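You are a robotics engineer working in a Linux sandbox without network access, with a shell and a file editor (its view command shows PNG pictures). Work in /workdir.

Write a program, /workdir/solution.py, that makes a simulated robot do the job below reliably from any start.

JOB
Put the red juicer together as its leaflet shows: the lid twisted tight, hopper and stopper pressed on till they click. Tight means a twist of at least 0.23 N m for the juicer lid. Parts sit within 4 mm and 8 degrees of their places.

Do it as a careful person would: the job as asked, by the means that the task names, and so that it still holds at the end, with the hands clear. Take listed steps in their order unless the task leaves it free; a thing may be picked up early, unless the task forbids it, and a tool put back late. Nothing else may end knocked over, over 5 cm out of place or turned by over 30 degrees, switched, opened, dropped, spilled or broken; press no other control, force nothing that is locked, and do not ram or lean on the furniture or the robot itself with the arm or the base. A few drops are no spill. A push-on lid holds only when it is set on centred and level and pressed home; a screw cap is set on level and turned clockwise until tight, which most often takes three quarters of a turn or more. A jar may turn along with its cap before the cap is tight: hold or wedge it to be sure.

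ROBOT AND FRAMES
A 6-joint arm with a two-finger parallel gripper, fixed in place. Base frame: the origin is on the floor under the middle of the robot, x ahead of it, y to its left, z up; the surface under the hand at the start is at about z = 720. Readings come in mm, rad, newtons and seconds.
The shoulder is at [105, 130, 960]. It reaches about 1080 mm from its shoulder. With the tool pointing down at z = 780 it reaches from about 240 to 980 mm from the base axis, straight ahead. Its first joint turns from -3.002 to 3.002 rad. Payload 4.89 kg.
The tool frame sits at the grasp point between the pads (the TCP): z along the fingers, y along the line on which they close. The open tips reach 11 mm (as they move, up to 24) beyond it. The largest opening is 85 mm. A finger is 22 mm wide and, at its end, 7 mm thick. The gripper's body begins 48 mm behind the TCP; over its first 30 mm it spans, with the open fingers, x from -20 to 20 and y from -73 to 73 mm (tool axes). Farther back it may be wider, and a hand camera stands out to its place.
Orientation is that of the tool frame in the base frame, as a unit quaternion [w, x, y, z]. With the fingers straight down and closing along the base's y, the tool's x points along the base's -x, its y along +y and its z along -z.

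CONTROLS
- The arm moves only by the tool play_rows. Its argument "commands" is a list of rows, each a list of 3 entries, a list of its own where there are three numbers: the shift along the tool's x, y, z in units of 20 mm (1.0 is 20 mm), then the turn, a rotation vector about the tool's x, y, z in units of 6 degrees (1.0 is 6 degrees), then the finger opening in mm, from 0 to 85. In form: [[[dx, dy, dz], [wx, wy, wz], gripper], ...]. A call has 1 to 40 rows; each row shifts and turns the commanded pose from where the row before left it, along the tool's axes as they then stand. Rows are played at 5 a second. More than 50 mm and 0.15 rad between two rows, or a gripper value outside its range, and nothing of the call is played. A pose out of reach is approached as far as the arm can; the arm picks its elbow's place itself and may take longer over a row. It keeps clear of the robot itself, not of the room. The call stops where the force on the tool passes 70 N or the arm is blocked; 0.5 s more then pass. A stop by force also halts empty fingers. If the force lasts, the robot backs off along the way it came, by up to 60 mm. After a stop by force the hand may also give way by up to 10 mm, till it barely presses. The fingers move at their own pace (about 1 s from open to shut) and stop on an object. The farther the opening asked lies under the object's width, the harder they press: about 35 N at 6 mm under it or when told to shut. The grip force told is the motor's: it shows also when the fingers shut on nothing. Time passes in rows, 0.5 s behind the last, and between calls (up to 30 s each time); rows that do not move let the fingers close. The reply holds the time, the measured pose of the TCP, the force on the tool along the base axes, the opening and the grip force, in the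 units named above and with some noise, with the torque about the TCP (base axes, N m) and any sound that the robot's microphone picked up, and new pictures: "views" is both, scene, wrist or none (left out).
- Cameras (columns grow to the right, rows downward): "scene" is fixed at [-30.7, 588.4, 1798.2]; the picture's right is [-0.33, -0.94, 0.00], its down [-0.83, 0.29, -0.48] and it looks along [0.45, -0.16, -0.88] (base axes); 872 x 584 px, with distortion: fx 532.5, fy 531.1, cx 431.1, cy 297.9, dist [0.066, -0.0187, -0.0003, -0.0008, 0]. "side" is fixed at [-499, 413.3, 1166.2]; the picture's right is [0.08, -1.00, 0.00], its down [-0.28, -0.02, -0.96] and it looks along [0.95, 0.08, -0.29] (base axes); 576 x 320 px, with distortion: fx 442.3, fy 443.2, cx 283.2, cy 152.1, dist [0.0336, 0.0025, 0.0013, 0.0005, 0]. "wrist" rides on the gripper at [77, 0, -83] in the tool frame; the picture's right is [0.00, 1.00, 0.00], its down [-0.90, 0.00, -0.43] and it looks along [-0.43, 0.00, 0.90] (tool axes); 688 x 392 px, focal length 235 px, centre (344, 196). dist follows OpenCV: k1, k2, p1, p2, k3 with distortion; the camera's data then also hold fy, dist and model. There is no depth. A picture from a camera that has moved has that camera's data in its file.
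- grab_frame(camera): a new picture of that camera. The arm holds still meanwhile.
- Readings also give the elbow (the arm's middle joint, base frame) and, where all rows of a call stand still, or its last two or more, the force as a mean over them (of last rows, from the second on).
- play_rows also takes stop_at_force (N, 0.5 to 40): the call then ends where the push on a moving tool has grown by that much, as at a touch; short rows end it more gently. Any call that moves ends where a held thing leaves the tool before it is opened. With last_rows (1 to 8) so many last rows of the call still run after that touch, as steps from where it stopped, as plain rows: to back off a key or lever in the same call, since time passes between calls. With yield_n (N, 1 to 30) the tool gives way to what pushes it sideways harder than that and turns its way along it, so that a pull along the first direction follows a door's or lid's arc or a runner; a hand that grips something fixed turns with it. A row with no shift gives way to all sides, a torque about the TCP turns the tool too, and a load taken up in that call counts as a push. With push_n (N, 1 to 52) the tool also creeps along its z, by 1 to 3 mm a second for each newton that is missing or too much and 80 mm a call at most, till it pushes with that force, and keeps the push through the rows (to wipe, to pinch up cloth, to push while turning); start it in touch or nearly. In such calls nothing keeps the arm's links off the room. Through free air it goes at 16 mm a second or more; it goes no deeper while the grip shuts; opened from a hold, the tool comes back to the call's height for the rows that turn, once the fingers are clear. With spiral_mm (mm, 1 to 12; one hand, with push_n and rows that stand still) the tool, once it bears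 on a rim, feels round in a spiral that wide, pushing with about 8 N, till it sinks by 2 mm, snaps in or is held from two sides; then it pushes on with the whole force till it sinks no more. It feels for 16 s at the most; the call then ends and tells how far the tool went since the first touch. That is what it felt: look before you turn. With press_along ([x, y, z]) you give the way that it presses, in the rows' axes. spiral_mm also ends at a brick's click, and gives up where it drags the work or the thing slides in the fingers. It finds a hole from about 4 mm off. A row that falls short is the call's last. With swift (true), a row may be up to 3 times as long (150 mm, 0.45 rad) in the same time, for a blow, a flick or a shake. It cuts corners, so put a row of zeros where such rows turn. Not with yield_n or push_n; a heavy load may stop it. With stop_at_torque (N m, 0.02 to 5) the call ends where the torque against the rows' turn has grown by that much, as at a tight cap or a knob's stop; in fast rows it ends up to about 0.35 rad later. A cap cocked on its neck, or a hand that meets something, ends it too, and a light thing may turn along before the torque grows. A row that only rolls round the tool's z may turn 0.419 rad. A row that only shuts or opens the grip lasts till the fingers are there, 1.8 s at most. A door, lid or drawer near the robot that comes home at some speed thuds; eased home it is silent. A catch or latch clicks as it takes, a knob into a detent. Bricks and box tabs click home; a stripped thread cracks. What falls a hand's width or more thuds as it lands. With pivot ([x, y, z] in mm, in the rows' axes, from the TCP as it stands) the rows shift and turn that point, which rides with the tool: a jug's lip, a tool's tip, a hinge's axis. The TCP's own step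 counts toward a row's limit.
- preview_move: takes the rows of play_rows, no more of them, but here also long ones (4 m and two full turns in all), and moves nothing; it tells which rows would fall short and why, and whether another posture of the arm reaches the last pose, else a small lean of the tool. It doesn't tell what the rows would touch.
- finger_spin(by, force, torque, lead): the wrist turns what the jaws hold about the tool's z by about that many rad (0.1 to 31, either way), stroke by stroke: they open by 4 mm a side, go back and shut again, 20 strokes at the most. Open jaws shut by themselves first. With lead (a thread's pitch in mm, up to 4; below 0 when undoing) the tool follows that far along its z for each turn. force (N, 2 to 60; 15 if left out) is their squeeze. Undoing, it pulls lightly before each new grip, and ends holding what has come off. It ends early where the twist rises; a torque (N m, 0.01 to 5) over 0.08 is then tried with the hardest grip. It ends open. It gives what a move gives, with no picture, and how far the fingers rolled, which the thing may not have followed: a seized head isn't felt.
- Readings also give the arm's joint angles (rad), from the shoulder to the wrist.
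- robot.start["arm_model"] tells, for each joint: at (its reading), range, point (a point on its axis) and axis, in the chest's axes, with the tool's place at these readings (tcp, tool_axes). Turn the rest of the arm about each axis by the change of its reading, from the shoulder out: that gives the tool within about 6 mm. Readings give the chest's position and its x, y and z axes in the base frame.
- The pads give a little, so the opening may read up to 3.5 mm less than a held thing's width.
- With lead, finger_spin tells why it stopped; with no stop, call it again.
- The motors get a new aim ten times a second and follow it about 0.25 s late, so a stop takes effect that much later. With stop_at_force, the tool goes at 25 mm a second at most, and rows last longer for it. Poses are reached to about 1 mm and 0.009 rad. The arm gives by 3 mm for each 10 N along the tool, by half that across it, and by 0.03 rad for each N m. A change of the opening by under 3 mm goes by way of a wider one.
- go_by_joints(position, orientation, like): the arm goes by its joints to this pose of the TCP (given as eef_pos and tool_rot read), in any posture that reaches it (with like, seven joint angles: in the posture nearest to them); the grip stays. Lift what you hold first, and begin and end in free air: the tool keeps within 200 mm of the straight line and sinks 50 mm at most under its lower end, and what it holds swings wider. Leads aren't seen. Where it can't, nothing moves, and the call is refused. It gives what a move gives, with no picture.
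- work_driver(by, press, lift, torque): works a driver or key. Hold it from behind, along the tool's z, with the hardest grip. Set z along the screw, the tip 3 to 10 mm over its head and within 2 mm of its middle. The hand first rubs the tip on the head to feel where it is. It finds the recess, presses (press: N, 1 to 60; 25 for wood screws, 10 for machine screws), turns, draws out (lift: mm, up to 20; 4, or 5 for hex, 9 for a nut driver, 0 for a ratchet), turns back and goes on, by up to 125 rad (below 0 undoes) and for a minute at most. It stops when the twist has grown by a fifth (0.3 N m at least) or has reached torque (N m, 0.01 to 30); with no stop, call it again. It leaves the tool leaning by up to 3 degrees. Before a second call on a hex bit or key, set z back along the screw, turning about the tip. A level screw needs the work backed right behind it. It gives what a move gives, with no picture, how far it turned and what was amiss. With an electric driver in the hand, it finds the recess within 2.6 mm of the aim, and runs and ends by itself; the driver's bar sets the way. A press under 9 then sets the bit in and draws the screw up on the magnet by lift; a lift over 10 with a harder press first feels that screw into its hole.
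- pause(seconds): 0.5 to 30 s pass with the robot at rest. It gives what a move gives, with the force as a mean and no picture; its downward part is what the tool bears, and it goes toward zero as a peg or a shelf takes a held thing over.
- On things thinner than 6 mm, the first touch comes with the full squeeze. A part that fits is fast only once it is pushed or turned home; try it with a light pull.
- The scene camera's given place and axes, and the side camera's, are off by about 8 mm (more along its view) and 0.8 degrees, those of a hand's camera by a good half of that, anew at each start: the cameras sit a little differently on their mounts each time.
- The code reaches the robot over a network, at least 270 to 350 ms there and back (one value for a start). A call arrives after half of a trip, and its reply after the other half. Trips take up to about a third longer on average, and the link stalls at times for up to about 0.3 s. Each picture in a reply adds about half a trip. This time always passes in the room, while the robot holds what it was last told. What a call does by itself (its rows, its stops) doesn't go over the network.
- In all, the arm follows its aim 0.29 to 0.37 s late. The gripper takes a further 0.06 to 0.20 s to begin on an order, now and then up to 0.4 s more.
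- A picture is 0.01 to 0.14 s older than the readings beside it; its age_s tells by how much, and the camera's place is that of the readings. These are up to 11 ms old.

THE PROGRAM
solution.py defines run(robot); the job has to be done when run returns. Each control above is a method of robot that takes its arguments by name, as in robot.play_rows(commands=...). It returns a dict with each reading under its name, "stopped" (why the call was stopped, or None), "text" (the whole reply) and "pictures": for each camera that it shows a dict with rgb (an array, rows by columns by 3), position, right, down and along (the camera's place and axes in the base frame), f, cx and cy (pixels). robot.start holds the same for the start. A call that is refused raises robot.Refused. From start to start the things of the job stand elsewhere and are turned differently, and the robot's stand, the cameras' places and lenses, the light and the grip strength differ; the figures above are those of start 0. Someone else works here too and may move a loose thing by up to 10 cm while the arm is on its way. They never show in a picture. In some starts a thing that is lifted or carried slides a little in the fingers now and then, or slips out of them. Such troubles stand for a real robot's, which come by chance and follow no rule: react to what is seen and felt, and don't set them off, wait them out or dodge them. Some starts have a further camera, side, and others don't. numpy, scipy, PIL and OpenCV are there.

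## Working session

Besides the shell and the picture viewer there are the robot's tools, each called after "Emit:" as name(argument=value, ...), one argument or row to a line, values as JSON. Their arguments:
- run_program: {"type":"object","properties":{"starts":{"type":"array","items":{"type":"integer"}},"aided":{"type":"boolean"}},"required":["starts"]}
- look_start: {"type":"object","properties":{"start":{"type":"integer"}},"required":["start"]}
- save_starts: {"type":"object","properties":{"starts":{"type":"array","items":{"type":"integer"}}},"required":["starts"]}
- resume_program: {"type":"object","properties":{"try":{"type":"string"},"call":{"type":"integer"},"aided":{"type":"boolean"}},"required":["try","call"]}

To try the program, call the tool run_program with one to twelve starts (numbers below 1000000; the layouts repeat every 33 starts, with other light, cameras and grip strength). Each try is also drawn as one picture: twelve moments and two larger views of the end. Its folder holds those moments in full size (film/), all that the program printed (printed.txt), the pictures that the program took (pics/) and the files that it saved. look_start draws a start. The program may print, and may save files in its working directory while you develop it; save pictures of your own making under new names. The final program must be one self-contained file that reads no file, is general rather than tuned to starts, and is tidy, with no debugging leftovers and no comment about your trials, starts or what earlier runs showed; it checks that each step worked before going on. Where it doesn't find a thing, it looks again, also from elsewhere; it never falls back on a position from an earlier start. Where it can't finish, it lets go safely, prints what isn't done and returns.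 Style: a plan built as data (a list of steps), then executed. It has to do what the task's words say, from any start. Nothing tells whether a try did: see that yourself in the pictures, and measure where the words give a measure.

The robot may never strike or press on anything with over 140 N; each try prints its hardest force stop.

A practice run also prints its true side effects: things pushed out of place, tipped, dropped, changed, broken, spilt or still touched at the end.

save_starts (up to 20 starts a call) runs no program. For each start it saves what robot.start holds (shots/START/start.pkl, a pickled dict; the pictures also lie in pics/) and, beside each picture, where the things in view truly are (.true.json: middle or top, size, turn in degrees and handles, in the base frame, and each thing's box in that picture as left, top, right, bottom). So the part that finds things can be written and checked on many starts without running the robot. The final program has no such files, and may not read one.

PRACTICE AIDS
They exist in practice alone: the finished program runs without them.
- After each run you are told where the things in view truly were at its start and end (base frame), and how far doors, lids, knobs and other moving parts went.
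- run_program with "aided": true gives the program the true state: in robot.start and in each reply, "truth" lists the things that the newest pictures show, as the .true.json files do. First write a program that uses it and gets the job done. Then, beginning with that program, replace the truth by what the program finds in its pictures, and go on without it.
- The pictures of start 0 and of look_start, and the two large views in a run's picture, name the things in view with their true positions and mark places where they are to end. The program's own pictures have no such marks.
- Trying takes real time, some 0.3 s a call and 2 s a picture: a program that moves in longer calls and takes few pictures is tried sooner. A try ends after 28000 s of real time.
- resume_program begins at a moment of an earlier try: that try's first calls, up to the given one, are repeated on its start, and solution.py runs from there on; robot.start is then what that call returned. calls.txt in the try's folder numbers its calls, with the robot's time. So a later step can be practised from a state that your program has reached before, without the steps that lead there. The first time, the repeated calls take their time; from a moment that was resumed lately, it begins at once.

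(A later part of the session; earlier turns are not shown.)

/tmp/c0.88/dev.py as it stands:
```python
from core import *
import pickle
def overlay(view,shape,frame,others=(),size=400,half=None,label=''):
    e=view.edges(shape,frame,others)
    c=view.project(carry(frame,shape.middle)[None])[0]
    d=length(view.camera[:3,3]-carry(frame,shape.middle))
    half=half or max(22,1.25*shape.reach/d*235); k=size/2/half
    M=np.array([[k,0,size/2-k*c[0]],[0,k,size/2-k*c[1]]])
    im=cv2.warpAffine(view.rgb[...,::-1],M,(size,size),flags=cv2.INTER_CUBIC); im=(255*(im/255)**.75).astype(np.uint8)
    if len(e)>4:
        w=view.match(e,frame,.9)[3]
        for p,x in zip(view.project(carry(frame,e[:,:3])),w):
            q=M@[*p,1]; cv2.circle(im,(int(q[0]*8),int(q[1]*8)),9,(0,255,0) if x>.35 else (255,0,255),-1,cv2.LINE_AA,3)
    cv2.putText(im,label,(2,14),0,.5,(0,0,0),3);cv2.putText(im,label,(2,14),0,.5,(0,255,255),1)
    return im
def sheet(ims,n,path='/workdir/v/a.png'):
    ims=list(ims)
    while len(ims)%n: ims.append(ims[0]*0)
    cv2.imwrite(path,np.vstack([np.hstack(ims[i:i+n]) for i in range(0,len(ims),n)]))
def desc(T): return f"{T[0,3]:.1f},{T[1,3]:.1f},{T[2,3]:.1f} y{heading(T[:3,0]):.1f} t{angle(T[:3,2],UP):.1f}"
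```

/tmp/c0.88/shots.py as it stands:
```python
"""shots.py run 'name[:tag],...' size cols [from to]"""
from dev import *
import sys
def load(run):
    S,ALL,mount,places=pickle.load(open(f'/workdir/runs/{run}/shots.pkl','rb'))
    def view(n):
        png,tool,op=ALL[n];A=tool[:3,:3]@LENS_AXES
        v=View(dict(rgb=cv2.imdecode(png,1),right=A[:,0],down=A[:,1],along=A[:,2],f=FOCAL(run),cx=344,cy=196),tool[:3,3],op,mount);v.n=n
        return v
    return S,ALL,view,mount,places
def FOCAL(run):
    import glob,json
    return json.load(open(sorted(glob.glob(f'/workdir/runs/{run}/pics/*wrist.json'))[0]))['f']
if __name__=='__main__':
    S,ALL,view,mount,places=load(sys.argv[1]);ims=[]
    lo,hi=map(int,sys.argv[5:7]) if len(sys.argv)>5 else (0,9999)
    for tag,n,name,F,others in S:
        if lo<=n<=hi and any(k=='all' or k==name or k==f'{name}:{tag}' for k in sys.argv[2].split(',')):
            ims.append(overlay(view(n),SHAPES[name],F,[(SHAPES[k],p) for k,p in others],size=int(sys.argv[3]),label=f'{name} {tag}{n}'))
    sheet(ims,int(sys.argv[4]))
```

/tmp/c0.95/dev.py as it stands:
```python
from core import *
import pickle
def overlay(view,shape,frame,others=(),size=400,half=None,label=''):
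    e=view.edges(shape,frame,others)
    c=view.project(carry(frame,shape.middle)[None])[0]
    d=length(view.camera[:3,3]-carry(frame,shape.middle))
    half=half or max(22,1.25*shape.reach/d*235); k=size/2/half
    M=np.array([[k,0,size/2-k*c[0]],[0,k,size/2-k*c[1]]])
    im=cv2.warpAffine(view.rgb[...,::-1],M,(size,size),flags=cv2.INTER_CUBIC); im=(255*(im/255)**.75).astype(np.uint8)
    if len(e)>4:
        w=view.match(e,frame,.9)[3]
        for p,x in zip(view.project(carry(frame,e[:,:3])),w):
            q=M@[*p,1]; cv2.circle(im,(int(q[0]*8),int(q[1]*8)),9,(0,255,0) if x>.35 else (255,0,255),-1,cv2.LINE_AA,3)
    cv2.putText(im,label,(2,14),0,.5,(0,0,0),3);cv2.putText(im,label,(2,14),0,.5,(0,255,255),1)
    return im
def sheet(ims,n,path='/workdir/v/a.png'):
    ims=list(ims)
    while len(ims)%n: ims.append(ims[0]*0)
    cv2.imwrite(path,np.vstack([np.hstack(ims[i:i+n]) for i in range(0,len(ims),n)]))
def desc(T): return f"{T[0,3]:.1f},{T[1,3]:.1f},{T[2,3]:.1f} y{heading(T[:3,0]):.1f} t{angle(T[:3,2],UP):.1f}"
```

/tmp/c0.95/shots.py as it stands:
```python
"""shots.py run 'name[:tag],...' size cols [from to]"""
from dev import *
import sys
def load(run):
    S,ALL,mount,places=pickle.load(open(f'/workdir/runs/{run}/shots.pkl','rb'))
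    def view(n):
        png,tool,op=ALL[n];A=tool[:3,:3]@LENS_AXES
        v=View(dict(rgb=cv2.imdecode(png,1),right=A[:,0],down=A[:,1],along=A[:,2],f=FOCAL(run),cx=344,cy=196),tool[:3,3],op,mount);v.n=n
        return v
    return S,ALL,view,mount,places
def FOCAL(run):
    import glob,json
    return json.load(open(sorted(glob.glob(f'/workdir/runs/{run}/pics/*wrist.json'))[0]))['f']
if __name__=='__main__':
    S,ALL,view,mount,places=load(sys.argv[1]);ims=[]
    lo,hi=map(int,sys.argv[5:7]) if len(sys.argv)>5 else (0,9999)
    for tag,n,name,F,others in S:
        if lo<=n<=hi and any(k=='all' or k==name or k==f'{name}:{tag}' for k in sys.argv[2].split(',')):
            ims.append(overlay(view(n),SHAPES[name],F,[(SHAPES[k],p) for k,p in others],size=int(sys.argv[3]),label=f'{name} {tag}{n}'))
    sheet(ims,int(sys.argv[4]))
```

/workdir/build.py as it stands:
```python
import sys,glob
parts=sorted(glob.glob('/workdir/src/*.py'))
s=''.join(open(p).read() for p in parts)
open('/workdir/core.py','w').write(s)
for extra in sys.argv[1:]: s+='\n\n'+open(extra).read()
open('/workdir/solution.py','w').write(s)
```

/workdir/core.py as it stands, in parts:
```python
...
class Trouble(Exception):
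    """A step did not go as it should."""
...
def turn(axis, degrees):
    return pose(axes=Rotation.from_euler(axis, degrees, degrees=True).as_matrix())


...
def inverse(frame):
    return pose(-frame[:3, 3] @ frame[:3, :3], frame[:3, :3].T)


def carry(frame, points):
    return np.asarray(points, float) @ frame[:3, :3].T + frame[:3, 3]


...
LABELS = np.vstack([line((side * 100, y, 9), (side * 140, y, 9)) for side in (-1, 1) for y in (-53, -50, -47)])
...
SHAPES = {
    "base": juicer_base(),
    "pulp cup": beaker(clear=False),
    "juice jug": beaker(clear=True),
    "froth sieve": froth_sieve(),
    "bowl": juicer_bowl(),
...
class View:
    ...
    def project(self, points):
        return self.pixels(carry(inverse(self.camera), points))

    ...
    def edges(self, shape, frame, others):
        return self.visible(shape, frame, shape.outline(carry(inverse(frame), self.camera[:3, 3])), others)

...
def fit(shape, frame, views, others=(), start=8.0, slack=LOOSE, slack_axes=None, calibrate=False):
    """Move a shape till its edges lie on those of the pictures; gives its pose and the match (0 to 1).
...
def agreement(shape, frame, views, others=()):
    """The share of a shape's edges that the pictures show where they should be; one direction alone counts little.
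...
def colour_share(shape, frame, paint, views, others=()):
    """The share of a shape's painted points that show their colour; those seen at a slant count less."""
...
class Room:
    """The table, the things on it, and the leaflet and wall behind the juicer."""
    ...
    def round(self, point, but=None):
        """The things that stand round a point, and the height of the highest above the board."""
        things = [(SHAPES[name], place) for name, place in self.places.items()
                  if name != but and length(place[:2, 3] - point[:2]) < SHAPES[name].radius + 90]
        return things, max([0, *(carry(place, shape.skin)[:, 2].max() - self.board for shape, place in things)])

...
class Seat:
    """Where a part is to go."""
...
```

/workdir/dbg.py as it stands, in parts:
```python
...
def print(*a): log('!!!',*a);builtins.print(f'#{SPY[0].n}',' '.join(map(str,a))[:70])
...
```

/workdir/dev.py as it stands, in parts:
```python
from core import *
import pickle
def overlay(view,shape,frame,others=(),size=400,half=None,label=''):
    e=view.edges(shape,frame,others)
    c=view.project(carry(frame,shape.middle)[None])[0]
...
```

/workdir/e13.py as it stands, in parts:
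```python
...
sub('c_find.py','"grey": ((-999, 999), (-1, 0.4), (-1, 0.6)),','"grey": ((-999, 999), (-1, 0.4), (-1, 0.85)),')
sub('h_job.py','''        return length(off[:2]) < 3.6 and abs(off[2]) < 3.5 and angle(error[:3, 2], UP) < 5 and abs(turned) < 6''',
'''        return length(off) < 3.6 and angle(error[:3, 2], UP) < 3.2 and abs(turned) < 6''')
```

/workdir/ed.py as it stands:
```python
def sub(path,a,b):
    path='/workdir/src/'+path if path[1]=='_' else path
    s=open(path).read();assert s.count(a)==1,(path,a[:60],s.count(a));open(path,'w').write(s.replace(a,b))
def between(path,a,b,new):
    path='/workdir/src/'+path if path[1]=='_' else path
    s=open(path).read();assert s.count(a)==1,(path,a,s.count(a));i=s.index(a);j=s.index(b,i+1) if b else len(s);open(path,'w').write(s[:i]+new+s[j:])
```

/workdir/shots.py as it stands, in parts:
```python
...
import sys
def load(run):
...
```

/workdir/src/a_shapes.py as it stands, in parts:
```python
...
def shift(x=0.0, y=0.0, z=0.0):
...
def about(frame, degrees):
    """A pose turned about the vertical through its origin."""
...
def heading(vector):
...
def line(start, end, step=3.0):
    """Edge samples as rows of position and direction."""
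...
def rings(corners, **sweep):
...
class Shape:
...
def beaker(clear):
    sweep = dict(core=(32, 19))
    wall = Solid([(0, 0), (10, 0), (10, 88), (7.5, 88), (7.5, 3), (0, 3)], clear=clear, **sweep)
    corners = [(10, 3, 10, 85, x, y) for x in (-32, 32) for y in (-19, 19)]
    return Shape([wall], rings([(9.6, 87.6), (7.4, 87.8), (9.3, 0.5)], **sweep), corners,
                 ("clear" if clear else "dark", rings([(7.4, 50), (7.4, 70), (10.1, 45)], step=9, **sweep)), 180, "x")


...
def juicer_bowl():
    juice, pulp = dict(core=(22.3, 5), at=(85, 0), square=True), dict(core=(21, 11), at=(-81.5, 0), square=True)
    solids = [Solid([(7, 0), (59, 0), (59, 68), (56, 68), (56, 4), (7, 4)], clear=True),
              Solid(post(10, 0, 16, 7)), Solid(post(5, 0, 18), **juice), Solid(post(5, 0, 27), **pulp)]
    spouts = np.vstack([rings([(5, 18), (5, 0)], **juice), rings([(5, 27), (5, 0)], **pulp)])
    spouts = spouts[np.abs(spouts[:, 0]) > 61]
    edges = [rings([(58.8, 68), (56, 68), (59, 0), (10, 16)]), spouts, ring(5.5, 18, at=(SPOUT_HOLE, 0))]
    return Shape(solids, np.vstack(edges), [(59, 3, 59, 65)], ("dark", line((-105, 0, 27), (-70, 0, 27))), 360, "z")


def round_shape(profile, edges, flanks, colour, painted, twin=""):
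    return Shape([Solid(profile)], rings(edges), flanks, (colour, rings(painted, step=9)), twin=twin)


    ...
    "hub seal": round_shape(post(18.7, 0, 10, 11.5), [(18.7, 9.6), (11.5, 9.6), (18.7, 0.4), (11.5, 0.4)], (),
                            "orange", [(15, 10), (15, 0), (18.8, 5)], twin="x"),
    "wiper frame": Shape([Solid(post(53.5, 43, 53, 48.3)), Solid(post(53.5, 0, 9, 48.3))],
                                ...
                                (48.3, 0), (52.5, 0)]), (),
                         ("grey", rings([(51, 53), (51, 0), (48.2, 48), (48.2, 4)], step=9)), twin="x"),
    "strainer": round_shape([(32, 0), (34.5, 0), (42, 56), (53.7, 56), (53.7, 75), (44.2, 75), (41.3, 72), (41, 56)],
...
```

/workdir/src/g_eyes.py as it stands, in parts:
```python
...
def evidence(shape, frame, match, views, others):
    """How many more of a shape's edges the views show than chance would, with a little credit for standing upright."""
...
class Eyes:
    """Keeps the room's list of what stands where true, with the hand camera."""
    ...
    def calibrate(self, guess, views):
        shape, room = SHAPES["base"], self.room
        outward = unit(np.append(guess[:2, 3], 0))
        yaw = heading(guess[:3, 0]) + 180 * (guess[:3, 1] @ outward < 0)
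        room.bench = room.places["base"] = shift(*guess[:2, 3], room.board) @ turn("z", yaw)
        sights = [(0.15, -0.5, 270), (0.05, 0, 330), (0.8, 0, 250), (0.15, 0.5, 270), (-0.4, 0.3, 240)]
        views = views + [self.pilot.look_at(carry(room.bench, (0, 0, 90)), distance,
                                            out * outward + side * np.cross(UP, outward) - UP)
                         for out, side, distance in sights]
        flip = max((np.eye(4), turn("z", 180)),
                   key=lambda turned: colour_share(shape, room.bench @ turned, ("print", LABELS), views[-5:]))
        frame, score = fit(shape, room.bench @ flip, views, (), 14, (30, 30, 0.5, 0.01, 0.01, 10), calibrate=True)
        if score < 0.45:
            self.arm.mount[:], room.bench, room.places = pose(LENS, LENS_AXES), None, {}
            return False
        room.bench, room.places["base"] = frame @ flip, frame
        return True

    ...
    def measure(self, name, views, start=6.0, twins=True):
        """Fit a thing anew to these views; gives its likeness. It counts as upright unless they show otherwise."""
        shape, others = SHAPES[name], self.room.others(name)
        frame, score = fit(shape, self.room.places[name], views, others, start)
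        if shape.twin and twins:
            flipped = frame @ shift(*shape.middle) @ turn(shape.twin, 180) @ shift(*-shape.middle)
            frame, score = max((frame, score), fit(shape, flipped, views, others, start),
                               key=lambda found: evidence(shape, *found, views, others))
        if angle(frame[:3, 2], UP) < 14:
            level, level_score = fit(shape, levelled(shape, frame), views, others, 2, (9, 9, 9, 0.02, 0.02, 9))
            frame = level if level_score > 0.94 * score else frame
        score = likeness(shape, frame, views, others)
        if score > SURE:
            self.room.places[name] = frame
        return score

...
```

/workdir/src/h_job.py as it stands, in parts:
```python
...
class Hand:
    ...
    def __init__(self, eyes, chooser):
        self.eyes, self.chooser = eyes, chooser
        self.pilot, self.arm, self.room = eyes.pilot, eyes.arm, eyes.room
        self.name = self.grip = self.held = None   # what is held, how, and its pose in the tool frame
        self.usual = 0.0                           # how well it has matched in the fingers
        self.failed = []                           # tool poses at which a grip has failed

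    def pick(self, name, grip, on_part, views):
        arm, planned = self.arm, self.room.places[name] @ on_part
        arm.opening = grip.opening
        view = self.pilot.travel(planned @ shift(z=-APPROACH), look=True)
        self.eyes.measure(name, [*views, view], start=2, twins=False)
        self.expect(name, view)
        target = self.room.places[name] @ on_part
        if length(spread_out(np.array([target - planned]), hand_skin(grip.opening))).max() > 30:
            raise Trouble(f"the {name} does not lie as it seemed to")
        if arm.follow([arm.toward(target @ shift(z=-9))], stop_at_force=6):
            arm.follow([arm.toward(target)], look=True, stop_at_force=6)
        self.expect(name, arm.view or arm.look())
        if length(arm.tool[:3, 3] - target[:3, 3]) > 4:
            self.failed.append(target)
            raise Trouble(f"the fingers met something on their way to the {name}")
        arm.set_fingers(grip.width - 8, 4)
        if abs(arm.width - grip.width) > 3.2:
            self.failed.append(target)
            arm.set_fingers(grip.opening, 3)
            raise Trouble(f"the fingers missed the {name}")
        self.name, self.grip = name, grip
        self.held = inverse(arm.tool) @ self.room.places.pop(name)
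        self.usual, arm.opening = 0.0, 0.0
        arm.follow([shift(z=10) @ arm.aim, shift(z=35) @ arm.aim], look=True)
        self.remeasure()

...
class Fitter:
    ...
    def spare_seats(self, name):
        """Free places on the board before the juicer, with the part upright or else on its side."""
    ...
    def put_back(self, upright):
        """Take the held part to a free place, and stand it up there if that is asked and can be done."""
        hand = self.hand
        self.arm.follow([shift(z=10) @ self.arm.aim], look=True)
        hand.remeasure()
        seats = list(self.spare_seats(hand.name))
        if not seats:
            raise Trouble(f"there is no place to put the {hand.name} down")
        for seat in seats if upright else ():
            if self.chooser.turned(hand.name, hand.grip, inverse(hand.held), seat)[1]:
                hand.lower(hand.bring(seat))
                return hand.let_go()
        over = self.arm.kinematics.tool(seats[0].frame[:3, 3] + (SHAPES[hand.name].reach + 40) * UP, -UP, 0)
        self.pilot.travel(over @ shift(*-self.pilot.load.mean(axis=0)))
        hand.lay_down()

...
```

```bash
cd /workdir && grep -n "LABELS" src/*.py; for s in 130 132; do grep "^survey" runs/022_start$s/log.txt | tr ';' '\n' | grep bowl; done; cat > t45.py <<'E'
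import shots
from dev import *
ims=[]
for run,ns in(('022_start130',(64,65)),('022_start132',(63,64))):
  S,ALL,view,mount,places=shots.load(run)
  for tag,n,name,F,others in S:
    if name=='bowl' and n in ns and tag=='m':
        v=view(n);o=[(SHAPES[k],p) for k,p in others]
        print(n,agreement(SHAPES[name],F,[v],o),colour_share(SHAPES[name],F,SHAPES[name].paint,[v],o),len(v.edges(SHAPES[name],F,o)))
        ims.append(overlay(v,SHAPES[name],F,o,size=400,label=f'{n}'))
S,ALL,view,mount,places=shots.load('022_start133')
b=places['base']
L=[n for n in sorted(ALL)][:10];print(L)
for n in L[3:8]:
    v=view(n);im=v.rgb[...,::-1].copy()
    print(n,[round(colour_share(SHAPES['base'],b@turn('z',t),('print',LABELS),[v]),2) for t in(0,180)])
    for t,c in((0,(0,255,0)),(180,(255,0,255))):
        for p in v.project(carry(b@turn('z',t),LABELS[:,:3])): cv2.circle(im,(int(p[0]),int(p[1])),0,c,-1)
    ims.append(cv2.resize(im[46:346,194:494],(400,400),interpolation=cv2.INTER_CUBIC))
sheet(ims[:8],4)
E
python3 t45.py
```

```text
src/a_shapes.py:221:LABELS = np.vstack([line((side * 100, y, 9), (side * 140, y, 9)) for side in (-1, 1) for y in (-53, -50, -47)])
src/g_eyes.py:50:                   key=lambda turned: colour_share(shape, room.bench @ turned, ("print", LABELS), views[-5:]))
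 bowl 853.2,240.5,728.0 y-101 t0.3
 bowl 397.7,667.4,728.5 y-68 t0.4
64 0.5317827854447927 0.9837689488689287 321
65 0.4562483052655348 0.5533074984460874 368
63 0.5465124869630253 0.8686583222292257 323
64 0.5180006030150917 0.6158134357874598 367
[0, 1, 2, 3, 4, 5, 6, 7, 8, 9]
3 [np.float64(0.0), np.float64(0.41)]
4 [np.float64(0.0), np.float64(0.84)]
5 [np.float64(0.5), np.float64(0.79)]
6 [np.float64(0.0), np.float64(0.78)]
7 [np.float64(0.0), np.float64(0.87)]
```

View /workdir/v/a.png

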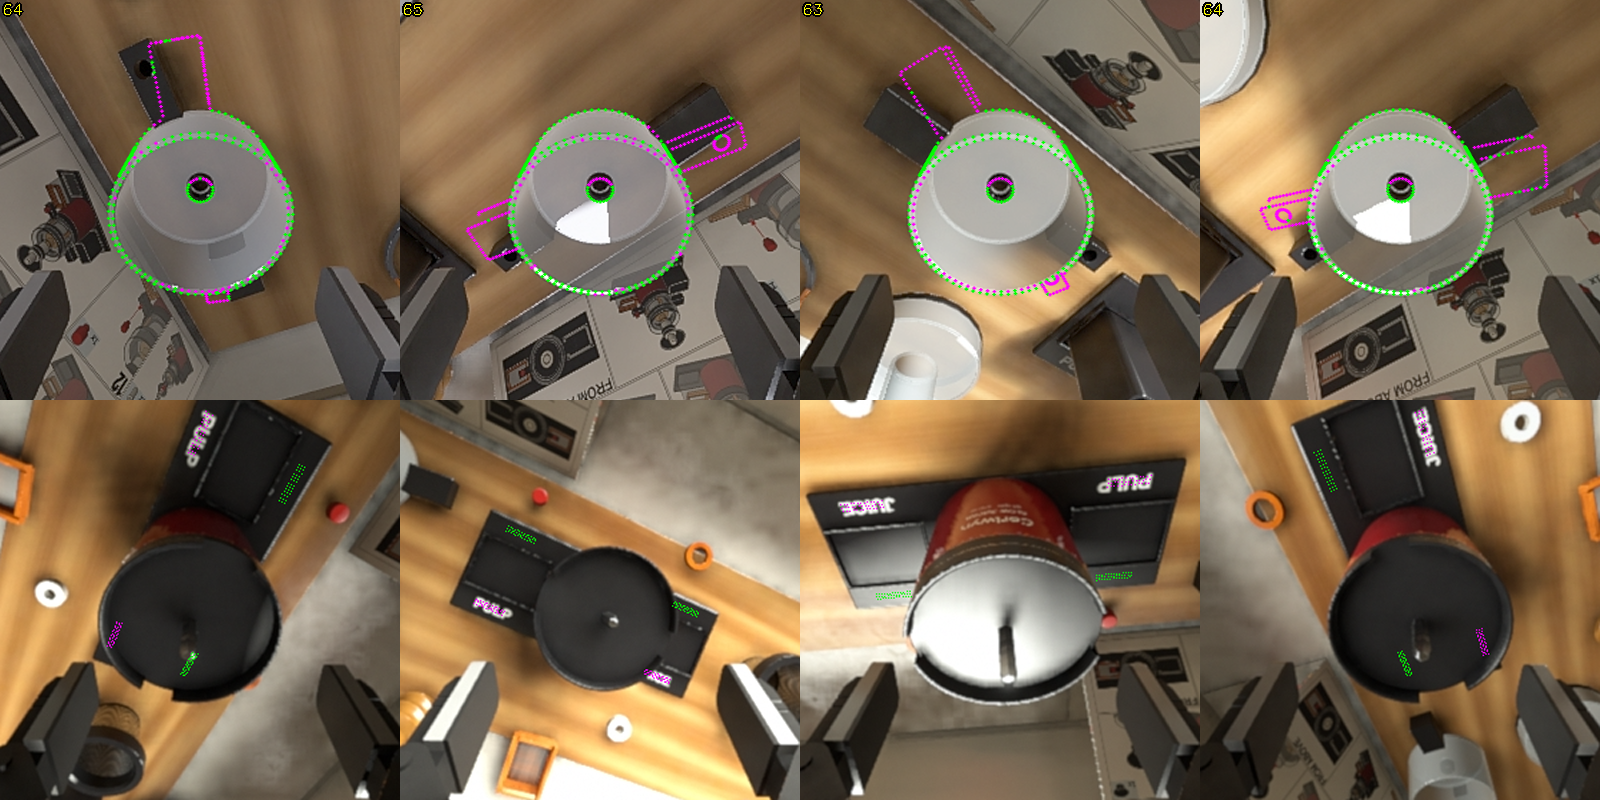

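```bash
cd /workdir && sed -n 1,224p src/a_shapes.py
```

```text
"""Put the slow juicer together in the order of its leaflet.

Each part is known by its shape. The program finds it by fitting the edges of that shape to
pictures of the hand camera, chooses a grip that suits both where the part lies and where it
goes, measures it again in the fingers, sets it down by touch and looks whether it sits.

Lengths are in mm. A pose is a 4 x 4 matrix in the base frame. A part's own frame has its
origin in the middle of its foot and z upward.
"""
from dataclasses import dataclass, replace
from itertools import islice

import cv2
import numpy as np
from scipy.ndimage import maximum_filter
from scipy.spatial.transform import Rotation

UP = np.array([0.0, 0.0, 1.0])
BOARD = 8.0  # thickness of the board on which the juicer stands


class Trouble(Exception):
    """A step did not go as it should."""


# ---------------------------------------------------------------- poses

def pose(position=(0, 0, 0), axes=None):
    result = np.eye(4)
    result[:3, 3] = position
    if axes is not None:
        result[:3, :3] = axes
    return result


def shift(x=0.0, y=0.0, z=0.0):
    return pose((x, y, z))


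def turn(axis, degrees):
    return pose(axes=Rotation.from_euler(axis, degrees, degrees=True).as_matrix())


def about(frame, degrees):
    """A pose turned about the vertical through its origin."""
    return pose(frame[:3, 3], turn("z", degrees)[:3, :3] @ frame[:3, :3])


def spin(vector):
    return cv2.Rodrigues(np.asarray(vector, float))[0]


def inverse(frame):
    return pose(-frame[:3, 3] @ frame[:3, :3], frame[:3, :3].T)


def carry(frame, points):
    return np.asarray(points, float) @ frame[:3, :3].T + frame[:3, 3]


def length(vectors):
    return np.sqrt(np.sum(np.square(vectors), axis=-1))


def unit(vectors):
    return vectors / (length(vectors)[..., None] + 1e-12)


def angle(a, b):
    return np.degrees(np.arccos(np.clip(np.sum(unit(a) * unit(b), axis=-1), -1, 1)))


def heading(vector):
    return np.degrees(np.arctan2(vector[1], vector[0]))


def swing(start, end):
    """The shortest rotation that takes one direction to another."""
    return spin(unit(np.cross(start, end)) * np.radians(angle(start, end)))


# ---------------------------------------------------------------- shapes

class Solid:
    """A profile of (r, z) corners, swept round an axis or round a rectangle of half sizes `core`."""

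    CELL = 0.5

    def __init__(self, profile, core=(0, 0), at=(0, 0), square=False, clear=False):
        self.core, self.at = np.array(core, float), np.array(at, float)
        self.square, self.clear = square, clear
        corners = np.array(profile, float)
        self.top_corner = corners.max(0)
        self.profile = corners.copy()
        corners[corners[:, 0] == 0, 0] = -min(core) - 20
        self.low = corners.min(0) - 6
        r, z = np.meshgrid(*(np.arange(a, b + 6, self.CELL) for a, b in zip(self.low, corners.max(0))),
                           indexing="ij")
        outline = corners.astype(np.float32)
        self.table = -np.array([cv2.pointPolygonTest(outline, point, True)
                                for point in zip(r.ravel(), z.ravel())], np.float32).reshape(r.shape)

    def distance(self, points):
        x = np.abs(points[..., 0] - self.at[0]) - self.core[0]
        y = np.abs(points[..., 1] - self.at[1]) - self.core[1]
        r = np.maximum(x, y)
        if not self.square:
            r = np.hypot(np.maximum(x, 0), np.maximum(y, 0)) + np.minimum(r, 0)
        i, j = (r - self.low[0]) / self.CELL, (points[..., 2] - self.low[1]) / self.CELL
        row, column = np.clip(i, 0, self.table.shape[0] - 1), np.clip(j, 0, self.table.shape[1] - 1)
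        return (self.table[(row + 0.5).astype(int), (column + 0.5).astype(int)]
                + np.hypot(i - row, j - column) * self.CELL)

    def skin(self, step=9.0):
        closed = np.vstack([self.profile, self.profile[:1]])
        rings = [ring(r, z, self.core, self.at, self.square, step)[:, :3]
                 for a, b in zip(closed, closed[1:]) if a[0] or b[0]
                 for r, z in np.linspace(a, b, int(length(b - a) / step) + 1, endpoint=False)]
        return np.vstack(rings)


def line(start, end, step=3.0):
    """Edge samples as rows of position and direction."""
    start, end = np.array(start, float), np.array(end, float)
    count = max(2, int(length(end - start) / step))
    along = (np.arange(count)[:, None] + 0.5) / count
    return np.hstack([start + along * (end - start), np.tile(unit(end - start), (count, 1))])


def ring(r, z, core=(0, 0), at=(0, 0), square=False, step=3.0):
    """Edge samples of a level circle, or of a rectangle with round or square corners."""
    a, b = core
    pieces = []
    if not square:
        count = 4 * int(np.clip(np.pi * r / 2 / step, 2 if a else 6, 18))
        t = (np.arange(count) + 0.5) * 2 * np.pi / count
        c, s = np.cos(t), np.sin(t)
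        pieces.append(np.c_[r * c + a * np.sign(c), r * s + b * np.sign(s), 0 * t + z, -s, c, 0 * t])
    if a:
        x, y = (a + r, b + r) if square else (a, b)
        for side in (-1, 1):
            pieces.append(line((-x, side * (b + r), z), (x, side * (b + r), z), step))
            pieces.append(line((side * (a + r), -y, z), (side * (a + r), y, z), step))
    return np.vstack(pieces) + [at[0], at[1], 0, 0, 0, 0]


def rings(corners, **sweep):
    return np.vstack([ring(r, z, **sweep) for r, z in corners])


def post(r, low, high, inner=0.0):
    return [(inner, low), (r, low), (r, high), (inner, high)]


@dataclass
class Shape:
    solids: list
    edges: np.ndarray     # sharp edges
    flanks: tuple = ()    # round walls, whose outline depends on the view: (r, z, r, z[, x, y])
    paint: tuple = ()     # a colour and points that have it
    repeats: int = 0      # after which turn, in degrees, it looks the same again; 0 if it is round
    twin: str = ""        # an axis round which half a turn leaves it looking much the same

    def __post_init__(self):
        self.skin = np.vstack([solid.skin() for solid in self.solids])
        self.height = self.skin[:, 2].max()
        self.radius = length(self.skin[:, :2]).max()
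        self.middle = np.array([0, 0, self.height / 2])
        self.reach = length(self.skin - self.middle).max()

    def rests(self):
        """The poses in which it lies still on level ground: upright, on its sides and upside down."""
        tipped, weight = [], self.skin.mean(axis=0)
        for yaw in {0: [0], 180: [0, 90], 360: [90]}[self.repeats]:
            side = carry(turn("z", yaw), [*self.skin, weight])[:, ::2].astype(np.float32)
            hull = cv2.convexHull(side[:-1])[:, 0]
            for a, b in zip(hull, np.roll(hull, -1, axis=0)):
                lean, size = heading(b - a), length(b - a)
                if 15 < lean < 165 and size > 8 and -3 < (side[-1] - a) @ unit(b - a) < size + 3:
                    tipped.append(turn("y", lean) @ turn("z", yaw))
        return [self.grounded(rest) for rest in [np.eye(4), *tipped, turn("y", 180)]]

    def grounded(self, turned):
        return shift(z=-carry(turned, self.skin)[:, 2].min()) @ turned

    def distance(self, points):
        return np.min([solid.distance(points) for solid in self.solids], axis=0)

    def hides(self, points, eye, own=False):
        """Which points the shape hides from an eye, both in its frame. Clear walls hide only its own."""
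        hidden = np.zeros(len(points), bool)
        opaque = [solid for solid in self.solids if own or not solid.clear]
        way = unit(eye - points)
        nearest = np.sum((self.middle - points) * way, axis=1)
        near = length(points + np.maximum(nearest, 0)[:, None] * way - self.middle) < self.reach
        if opaque and near.any():
            steps = np.maximum(nearest[near] - self.reach, 0)[:, None] + np.arange(1.5, 2 * self.reach, 1.7)
            rays = points[near, None] + steps[..., None] * way[near, None]
            for solid in opaque:
                hidden[near] |= solid.distance(rays).min(axis=1) < -0.55
        return hidden

    def outline(self, eye):
        """All edges, with the outlines that the round walls have for this eye."""
        pieces = [self.edges]
        for r0, z0, r1, z1, *at in self.flanks:
            at = np.array([*(at or (0, 0)), 0.0])
            x, y, z = eye - at
            cosine = (r0 + (r1 - r0) * (z - z0) / (z1 - z0)) / (np.hypot(x, y) + 1e-6)
            if abs(cosine) < 0.9:
                for side in (-1, 1):
                    t = np.arctan2(y, x) + side * np.arccos(cosine)
                    out = np.array([np.cos(t), np.sin(t), 0])
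                    if np.all(out * at >= 0):
                        pieces.append(line(at + r0 * out + z0 * UP, at + r1 * out + z1 * UP, 2.5))
        return np.vstack(pieces)


POCKET = 115.0       # from the juicer's axis to the middle of a pocket in its tray
SPOUT_HOLE = 96.5    # from the bowl's axis to the hole for the stopper
LABELS = np.vstack([line((side * 100, y, 9), (side * 140, y, 9)) for side in (-1, 1) for y in (-53, -50, -47)])


def beaker(clear):
```

```bash
cd /workdir && cat > e14.py <<'E'
from ed import *
sub('a_shapes.py','''    twin: str = ""        # an axis round which half a turn leaves it looking much the same
''','''    twins: tuple = ()     # turns about its middle that leave it looking much the same
''')
sub('a_shapes.py','''LABELS = np.vstack(''','''UPSIDE_DOWN = (turn("x", 180),)
LABELS = np.vstack(''')
sub('a_shapes.py','''                 ("clear" if clear else "dark", rings([(7.4, 50), (7.4, 70), (10.1, 45)], step=9, **sweep)), 180, "x")''',
'''                 ("clear" if clear else "dark", rings([(7.4, 50), (7.4, 70), (10.1, 45)], step=9, **sweep)), 180,
                 UPSIDE_DOWN)''')
sub('a_shapes.py','''    return Shape(solids, np.vstack(edges), [(59, 3, 59, 65)], ("dark", line((-105, 0, 27), (-70, 0, 27))), 360, "z")''',
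'''    return Shape(solids, np.vstack(edges), [(59, 3, 59, 65)], ("dark", line((-105, 0, 27), (-70, 0, 27))), 360,
                 tuple(turn("z", yaw) for yaw in range(10, 360, 10)))''')
sub('a_shapes.py','''painted, twin=""):''','''painted, twins=()):''')
sub('a_shapes.py','''step=9)), twin=twin)''','''step=9)), twins=twins)''')
sub('a_shapes.py','''(18.8, 5)], twin="x"),''','''(18.8, 5)], UPSIDE_DOWN),''')
sub('a_shapes.py','''(48.2, 4)], step=9)), twin="x"),''','''(48.2, 4)], step=9)), twins=UPSIDE_DOWN),''')
sub('g_eyes.py','''        if shape.twin and twins:
            flipped = frame @ shift(*shape.middle) @ turn(shape.twin, 180) @ shift(*-shape.middle)
            frame, score = max((frame, score), fit(shape, flipped, views, others, start),
                               key=lambda found: evidence(shape, *found, views, others))
''','''        if twins:
            guesses = [frame @ shift(*shape.middle) @ twin @ shift(*-shape.middle) for twin in shape.twins]
            frame, score = max([(frame, score), *(fit(shape, guess, views, others, start) for guess in guesses)],
                               key=lambda found: evidence(shape, *found, views, others))
''')
sub('g_eyes.py','''        flip = max((np.eye(4), turn("z", 180)),
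                   key=lambda turned: colour_share(shape, room.bench @ turned, ("print", LABELS), views[-5:]))
        frame, score = fit(shape, room.bench @ flip, views, (), 14, (30, 30, 0.5, 0.01, 0.01, 10), calibrate=True)
''','''        frame, score = fit(shape, room.bench, views, (), 14, (30, 30, 0.5, 0.01, 0.01, 10), calibrate=True)
''')
sub('g_eyes.py','''        room.bench, room.places["base"] = frame @ flip, frame
''','''        room.bench = frame
        room.places["base"] = max((frame, about(frame, 180)),
                                  key=lambda turned: colour_share(shape, turned, ("print", LABELS), views[-5:]))
''')
E
PYTHONPATH=. python3 e14.py; python3 build.py dbg.py; cat > t47.py <<'E'
import shots,glob,os,sys,core,time
from dev import *
class P: pass
name='bowl';sh=SHAPES[name]
for run in [r for r in sorted(os.listdir('runs')) if os.path.exists(f'runs/{r}/shots.pkl') and r[:3]>='019'][int(sys.argv[1])::2]:
    S,ALL,view,mount,places=shots.load(run)
    r=[(n,F,o) for tag,n,k,F,o in S if k==name and tag=='m'][:2]
    if len(r)<2: continue
    vs=[view(n) for n,_,_ in r];room=Room();room.places=dict(r[0][2]);room.places[name]=about(r[0][1],45)
    pil=P();pil.arm=None;pil.room=room;e=Eyes(pil);t=time.time();s=e.measure(name,vs);t=time.time()-t
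    F=room.places[name];o=room.others(name)
    ev=[evidence(sh,about(F,a),agreement(sh,about(F,a),vs,o),vs,o) for a in range(0,360,5)]
    b=places['base'];v5=[view(n) for n in sorted(ALL)[3:8]]
    print(run,f'{(heading(F[:3,0])-heading(r[0][1][:3,0])+180)%360-180:.1f} s{s:.2f} ev {ev[0]:.0f} vs {max(ev[2:-1]):.0f} {t:.0f}s | flip',*[f"{colour_share(SHAPES['base'],about(b,a),('print',LABELS),v5):.2f}" for a in(0,180)],flush=True)
E
python3 t47.py 0 > /tmp/a.txt 2>&1 & python3 t47.py 1 > /tmp/b.txt 2>&1; wait; sort /tmp/a.txt /tmp/b.txt
```

```text
019_start101 -0.0 s0.60 ev 272 vs 207 3s | flip 0.43 0.01
019_start102 0.0 s0.59 ev 257 vs 190 3s | flip 0.41 0.00
019_start103 0.0 s0.65 ev 296 vs 200 3s | flip 0.73 0.12
019_start104 -0.0 s0.59 ev 249 vs 170 3s | flip 0.69 0.11
019_start105 -0.0 s0.57 ev 237 vs 174 3s | flip 0.72 0.00
019_start106 0.0 s0.67 ev 318 vs 234 3s | flip 0.68 0.11
019_start107 -0.0 s0.65 ev 308 vs 236 3s | flip 0.66 0.00
019_start108 -0.0 s0.62 ev 277 vs 190 3s | flip 0.63 0.00
019_start96 -0.0 s0.57 ev 252 vs 177 3s | flip 0.65 0.01
019_start97 0.0 s0.60 ev 276 vs 204 3s | flip 0.51 0.00
019_start99 0.0 s0.61 ev 266 vs 215 3s | flip 0.52 0.00
020_start109 -0.0 s0.64 ev 293 vs 216 3s | flip 0.61 0.06
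020_start110 0.0 s0.64 ev 298 vs 211 3s | flip 0.59 0.00
020_start111 0.0 s0.63 ev 281 vs 209 3s | flip 0.65 0.08
020_start112 -0.0 s0.59 ev 256 vs 168 4s | flip 0.66 0.03
020_start113 0.0 s0.67 ev 320 vs 227 3s | flip 0.59 0.01
020_start114 0.0 s0.56 ev 240 vs 178 4s | flip 0.47 0.00
020_start115 -0.0 s0.63 ev 278 vs 194 3s | flip 0.68 0.12
020_start116 -0.0 s0.62 ev 284 vs 204 4s | flip 0.56 0.01
020_start117 -0.0 s0.59 ev 253 vs 192 4s | flip 0.49 0.00
020_start118 0.0 s0.64 ev 286 vs 220 3s | flip 0.55 0.01
020_start119 -0.0 s0.60 ev 263 vs 191 3s | flip 0.80 0.08
021_start100 -0.0 s0.65 ev 290 vs 205 4s | flip 0.93 0.14
021_start109 0.0 s0.64 ev 297 vs 223 3s | flip 0.61 0.06
021_start112 0.0 s0.61 ev 269 vs 182 3s | flip 0.66 0.03
021_start120 -0.0 s0.59 ev 253 vs 154 3s | flip 0.68 0.01
021_start121 0.0 s0.60 ev 273 vs 183 3s | flip 0.55 0.01
021_start122 0.0 s0.65 ev 298 vs 217 3s | flip 0.67 0.11
021_start123 -0.0 s0.61 ev 269 vs 199 3s | flip 0.54 0.00
021_start124 -0.0 s0.61 ev 266 vs 179 3s | flip 0.75 0.11
021_start125 0.0 s0.62 ev 273 vs 204 3s | flip 0.75 0.00
021_start126 -0.0 s0.63 ev 295 vs 233 3s | flip 0.68 0.08
021_start127 0.0 s0.63 ev 280 vs 209 3s | flip 0.56 0.01
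021_start128 0.0 s0.63 ev 282 vs 184 3s | flip 0.67 0.06
022_start100 0.0 s0.55 ev 291 vs 204 3s | flip 0.94 0.14
022_start129 0.0 s0.57 ev 243 vs 159 4s | flip 0.62 0.03
022_start130 -165.4 s0.63 ev 280 vs 210 3s | flip 0.48 0.00
022_start131 0.0 s0.65 ev 284 vs 187 4s | flip 0.64 0.00
022_start132 24.5 s0.67 ev 306 vs 230 4s | flip 0.70 0.04
022_start133 -0.0 s0.64 ev 284 vs 212 4s | flip 0.12 0.76
022_start134 -0.0 s0.67 ev 320 vs 241 5s | flip 0.57 0.10
022_start135 0.0 s0.62 ev 274 vs 197 4s | flip 0.81 0.11
022_start136 0.0 s0.65 ev 295 vs 193 4s | flip 0.61 0.09
022_start137 -0.0 s0.60 ev 256 vs 166 3s | flip 0.64 0.11
022_start138 0.0 s0.65 ev 295 vs 203 4s | flip 0.67 0.06
022_start139 -0.0 s0.53 ev 220 vs 177 4s | flip 0.45 0.00
```

```bash
cd /workdir && cat > e15.py <<'E'
from ed import *
sub('h_job.py','''        self.usual = 0.0                           # how well it has matched in the fingers
''','''        self.origin = None                         # where it was picked up
        self.usual = 0.0                           # how well it has matched in the fingers
''')
sub('h_job.py','''        self.name, self.grip = name, grip
        self.held = inverse(arm.tool) @ self.room.places.pop(name)
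''','''        self.name, self.grip, self.origin = name, grip, self.room.places.pop(name)
        self.held = inverse(arm.tool) @ self.origin
''')
sub('h_job.py','''        seats = list(self.spare_seats(hand.name))
        if not seats:
            raise Trouble(f"there is no place to put the {hand.name} down")
''','''        seats = [*self.spare_seats(hand.name), Seat(hand.origin, entry=2, repeats=360)]
''')
sub('h_job.py','''"""Take the held part to a free place, and stand it up there if that is asked and can be done."""''',
'''"""Take the held part to a free place or else back, and stand it up if that is asked and can be done."""''')
E
PYTHONPATH=. python3 e15.py; python3 build.py dbg.py; grep -A45 "===== stopper" runs/022_start134/log.txt | cut -c1-150 | tail -32; echo; grep -B12 -A40 "does not sit" runs/022_start131/log.txt | cut -c1-150
```

```text
inhand [0.3,0.4,-0.4]r[-1.4,1.1,0.0] at 756.1,398.7,762.1 y-45 t1.6 0.49
  #243 play16P  [568.5,471.3,935.6]F[-0.7,-0.1,0.6] w18.2
inhand [0.1,0.5,-1.0]r[-0.7,0.7,0.0] at 566.9,476.6,896.8 y45 t0.6 0.4
lower 568.5,475.2,873.5 y45 t0.0 drop 0.0
  #244 play2 stop6 [570.0,470.7,923.1]F[-0.5,-0.2,0.7] w18.2
  #245 play2 stop6 [569.5,469.6,923.0]F[-0.6,-0.2,-0.5] w18.2
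  #246 play2 stop6 [569.6,469.5,923.0]F[0.0,-0.7,0.1] w18.2
  #247 play2 stop6 [569.7,470.8,923.9]F[0.2,-0.5,-0.6] w18.2
  #248 play2P stop5 [570.1,470.5,912.4]F[-0.8,0.6,-0.1] w18.2 heard: snap stopped in row 2: FORCE
inhand [-0.2,-0.1,-0.6]r[-0.7,0.7,0.0] at 569.1,475.0,874.0 y45 t0.2 0.43
lowered [0.3,-0.6,0.5]r[0.1,-0.2,-0.5]
  #249 play3  [570.1,470.5,912.4]F[-0.6,-0.2,-0.1] w26.2
  #250 play1 stop12 [573.3,458.9,957.3]F[0.7,0.6,-1.0] w26.2
  #251 play3P  [576.5,462.0,996.1]F[-0.3,-0.4,0.0] w85.4
  #252 play38P  [566.7,450.5,928.0]F[0.1,-0.4,-0.5] w85.4
measure stopper 567.4,474.6,874.3 y45 t4.7 0.7
SITS stopper True [ 0.2 -0.3  0.7] tilt 4.7 yaw 89.6 click True
SITS stopper True [ 0.2 -0.3  0.7] tilt 4.7 yaw 89.6 click True
===== pulp cup
  #253 play25P  [417.2,657.0,903.4]F[0.2,0.5,0.8] w85.4
  #254 play19P  [362.9,558.5,872.7]F[0.6,0.0,-0.5] w85.4
measure pulp cup 419.6,623.3,737.6 y-45 t0.0 0.65
SITS pulp cup True [ 0.7 -0.5 -0.3] tilt 0.0 yaw 0.4 click False
SITS pulp cup True [ 0.7 -0.5 -0.3] tilt 0.0 yaw 0.4 click False
SITS pulp cup True [ 0.7 -0.5 -0.3] tilt 0.0 yaw 0.4 click False
===== froth sieve
  #255 play40  [599.6,459.5,1006.1]F[-0.5,-0.2,-0.9] w85.4
  #256 play5P  [598.7,458.8,934.3]F[0.2,0.4,-1.2] w85.4
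  #257 play16P  [549.3,433.2,890.5]F[0.6,0.1,-0.4] w85.4
measure froth sieve 581.5,461.5,814.5 y-46 t0.0 0.67
SITS froth sieve True [-0.1 -0.4  0.2] tilt 0.0 yaw -0.6 click False
SITS froth sieve True [-0.1 -0.4  0.2] tilt 0.0 yaw -0.6 click False

lower 677.9,507.6,867.7 y-30 t0.0 drop 0.0
  #131 play2 stop6 [653.4,548.4,1022.9]F[0.3,-0.3,-0.5] w13.6
  #132 play3P stop5 [653.9,547.0,956.3]F[-0.2,0.1,0.9] w14.3 stopped in row 3: FORCE
inhand [0.6,-2.5,2.3]r[-2.6,-0.7,0.4] at 677.6,502.0,870.5 y-30 t3.5 0.74
lowered [2.5,-5.0,2.8]r[-3.2,-1.5,-0.1]
  #133 play3  [653.9,547.0,956.4]F[-0.2,0.8,1.0] w24.1
  #134 play1 stop12 [654.2,547.0,1002.5]F[0.2,-0.9,0.0] w24.1
  #135 play3P  [665.4,503.2,1004.1]F[-0.5,-1.1,-0.7] w84.8
  #136 play15P  [677.8,520.6,1003.8]F[0.0,-1.0,0.0] w84.8
measure strainer 677.8,502.0,870.6 y-30 t3.7 0.74
SITS strainer False [ 2.2 -2.3  2.8] tilt 3.7 yaw 14.9 click False
SITS strainer False [ 2.2 -1.9  2.8] tilt 3.7 yaw 14.9 click False
!!! the strainer does not sit in its place
  #137 play1 stop12 [677.8,520.5,1046.6]F[0.3,-0.3,-1.0] w84.8
===== strainer
  #138 play4P  [677.6,517.5,1006.8]F[0.5,0.2,0.0] w84.8
  #139 play15P  [665.8,500.5,1007.9]F[0.5,-0.1,-0.5] w84.8
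measure strainer 677.9,501.9,870.5 y-30 t3.7 0.75
SITS strainer False [ 2.3 -1.9  2.7] tilt 3.7 yaw 14.9 click False
SITS strainer False [ 2.3 -1.9  2.7] tilt 3.7 yaw 14.9 click False
pick strainer w13.5 pitch0 roll12
  #140 play3P  [690.0,466.3,1009.4]F[-0.1,0.2,-1.1] w32.0
measure strainer 677.9,502.0,870.6 y-30 t3.6 0.75
  #141 play1 stop6 [690.2,461.7,972.9]F[-0.1,0.4,0.0] w32.0
  #142 play2P stop6 [690.5,460.2,963.0]F[0.3,-0.1,-0.1] w32.0
  #143 play4  [690.1,461.9,963.1]F[-2.4,2.4,1.8] w12.4
  #144 play3P  [691.2,461.0,996.9]F[-0.1,-0.3,-0.9] w12.4
inhand [-0.1,-0.6,-0.2]r[0.1,0.6,-0.6] at 677.1,500.2,905.0 y-30 t3.6 0.66
  #145 play4P  [677.3,460.8,1036.4]F[1.0,0.7,-0.7] w12.4
inhand [0.0,-0.7,-0.2]r[0.0,0.6,-0.6] at 676.3,507.1,946.9 y-45 t0.2 0.69
lower 677.6,507.3,867.7 y-45 t0.0 drop 0.0
  #146 play2 stop6 [678.3,460.7,1022.3]F[0.9,-0.5,0.3] w12.4
  #147 play2 stop6 [678.3,460.6,1023.4]F[0.1,-0.3,-1.4] w12.4
  #148 play3P stop5 [678.6,461.8,957.6]F[0.5,0.3,0.9] w12.4 stopped in row 3: FORCE
inhand [-0.1,-0.7,0.0]r[0.1,0.7,-0.6] at 677.9,508.6,868.5 y-45 t0.4 0.71
lowered [-0.7,1.2,0.7]r[0.3,0.2,-0.0]
  #149 play3  [678.6,461.8,957.7]F[0.5,0.8,0.1] w23.6
  #150 play1 stop12 [677.4,460.0,1002.3]F[0.1,0.2,0.6] w23.6
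  #151 play3P  [664.5,508.1,1003.6]F[0.0,0.3,-0.3] w85.3
  #152 play15P  [683.5,518.2,1003.3]F[-0.3,0.3,0.1] w85.3
measure strainer 677.5,508.5,868.2 y-45 t0.0 0.74
SITS strainer True [-0.9  0.7  0.4] tilt 0.0 yaw -0.0 click False
SITS strainer True [-0.9  0.7  0.4] tilt 0.0 yaw -0.0 click False
===== auger
  #153 play13P  [446.9,498.5,841.6]F[-0.1,-0.5,-0.3] w85.3
  #154 play15P  [439.5,497.4,841.6]F[0.0,-1.4,-0.1] w85.3
measure auger 443.3,495.7,728.7 y-45 t0.0 0.6
pick auger w26 pitch0 roll-5
  #155 play6P  [443.4,495.3,853.9]F[1.0,0.6,0.2] w44.0
measure auger 443.3,495.6,728.7 y-45 t0.0 0.6
  #156 play1 stop6 [442.7,495.9,814.1]F[0.0,-0.3,0.1] w44.0
  #157 play2P stop6 [443.8,496.6,805.5]F[0.1,-0.6,-0.9] w44.0
  #158 play4  [443.8,496.5,805.6]F[-0.4,0.0,-0.1] w25.8
```

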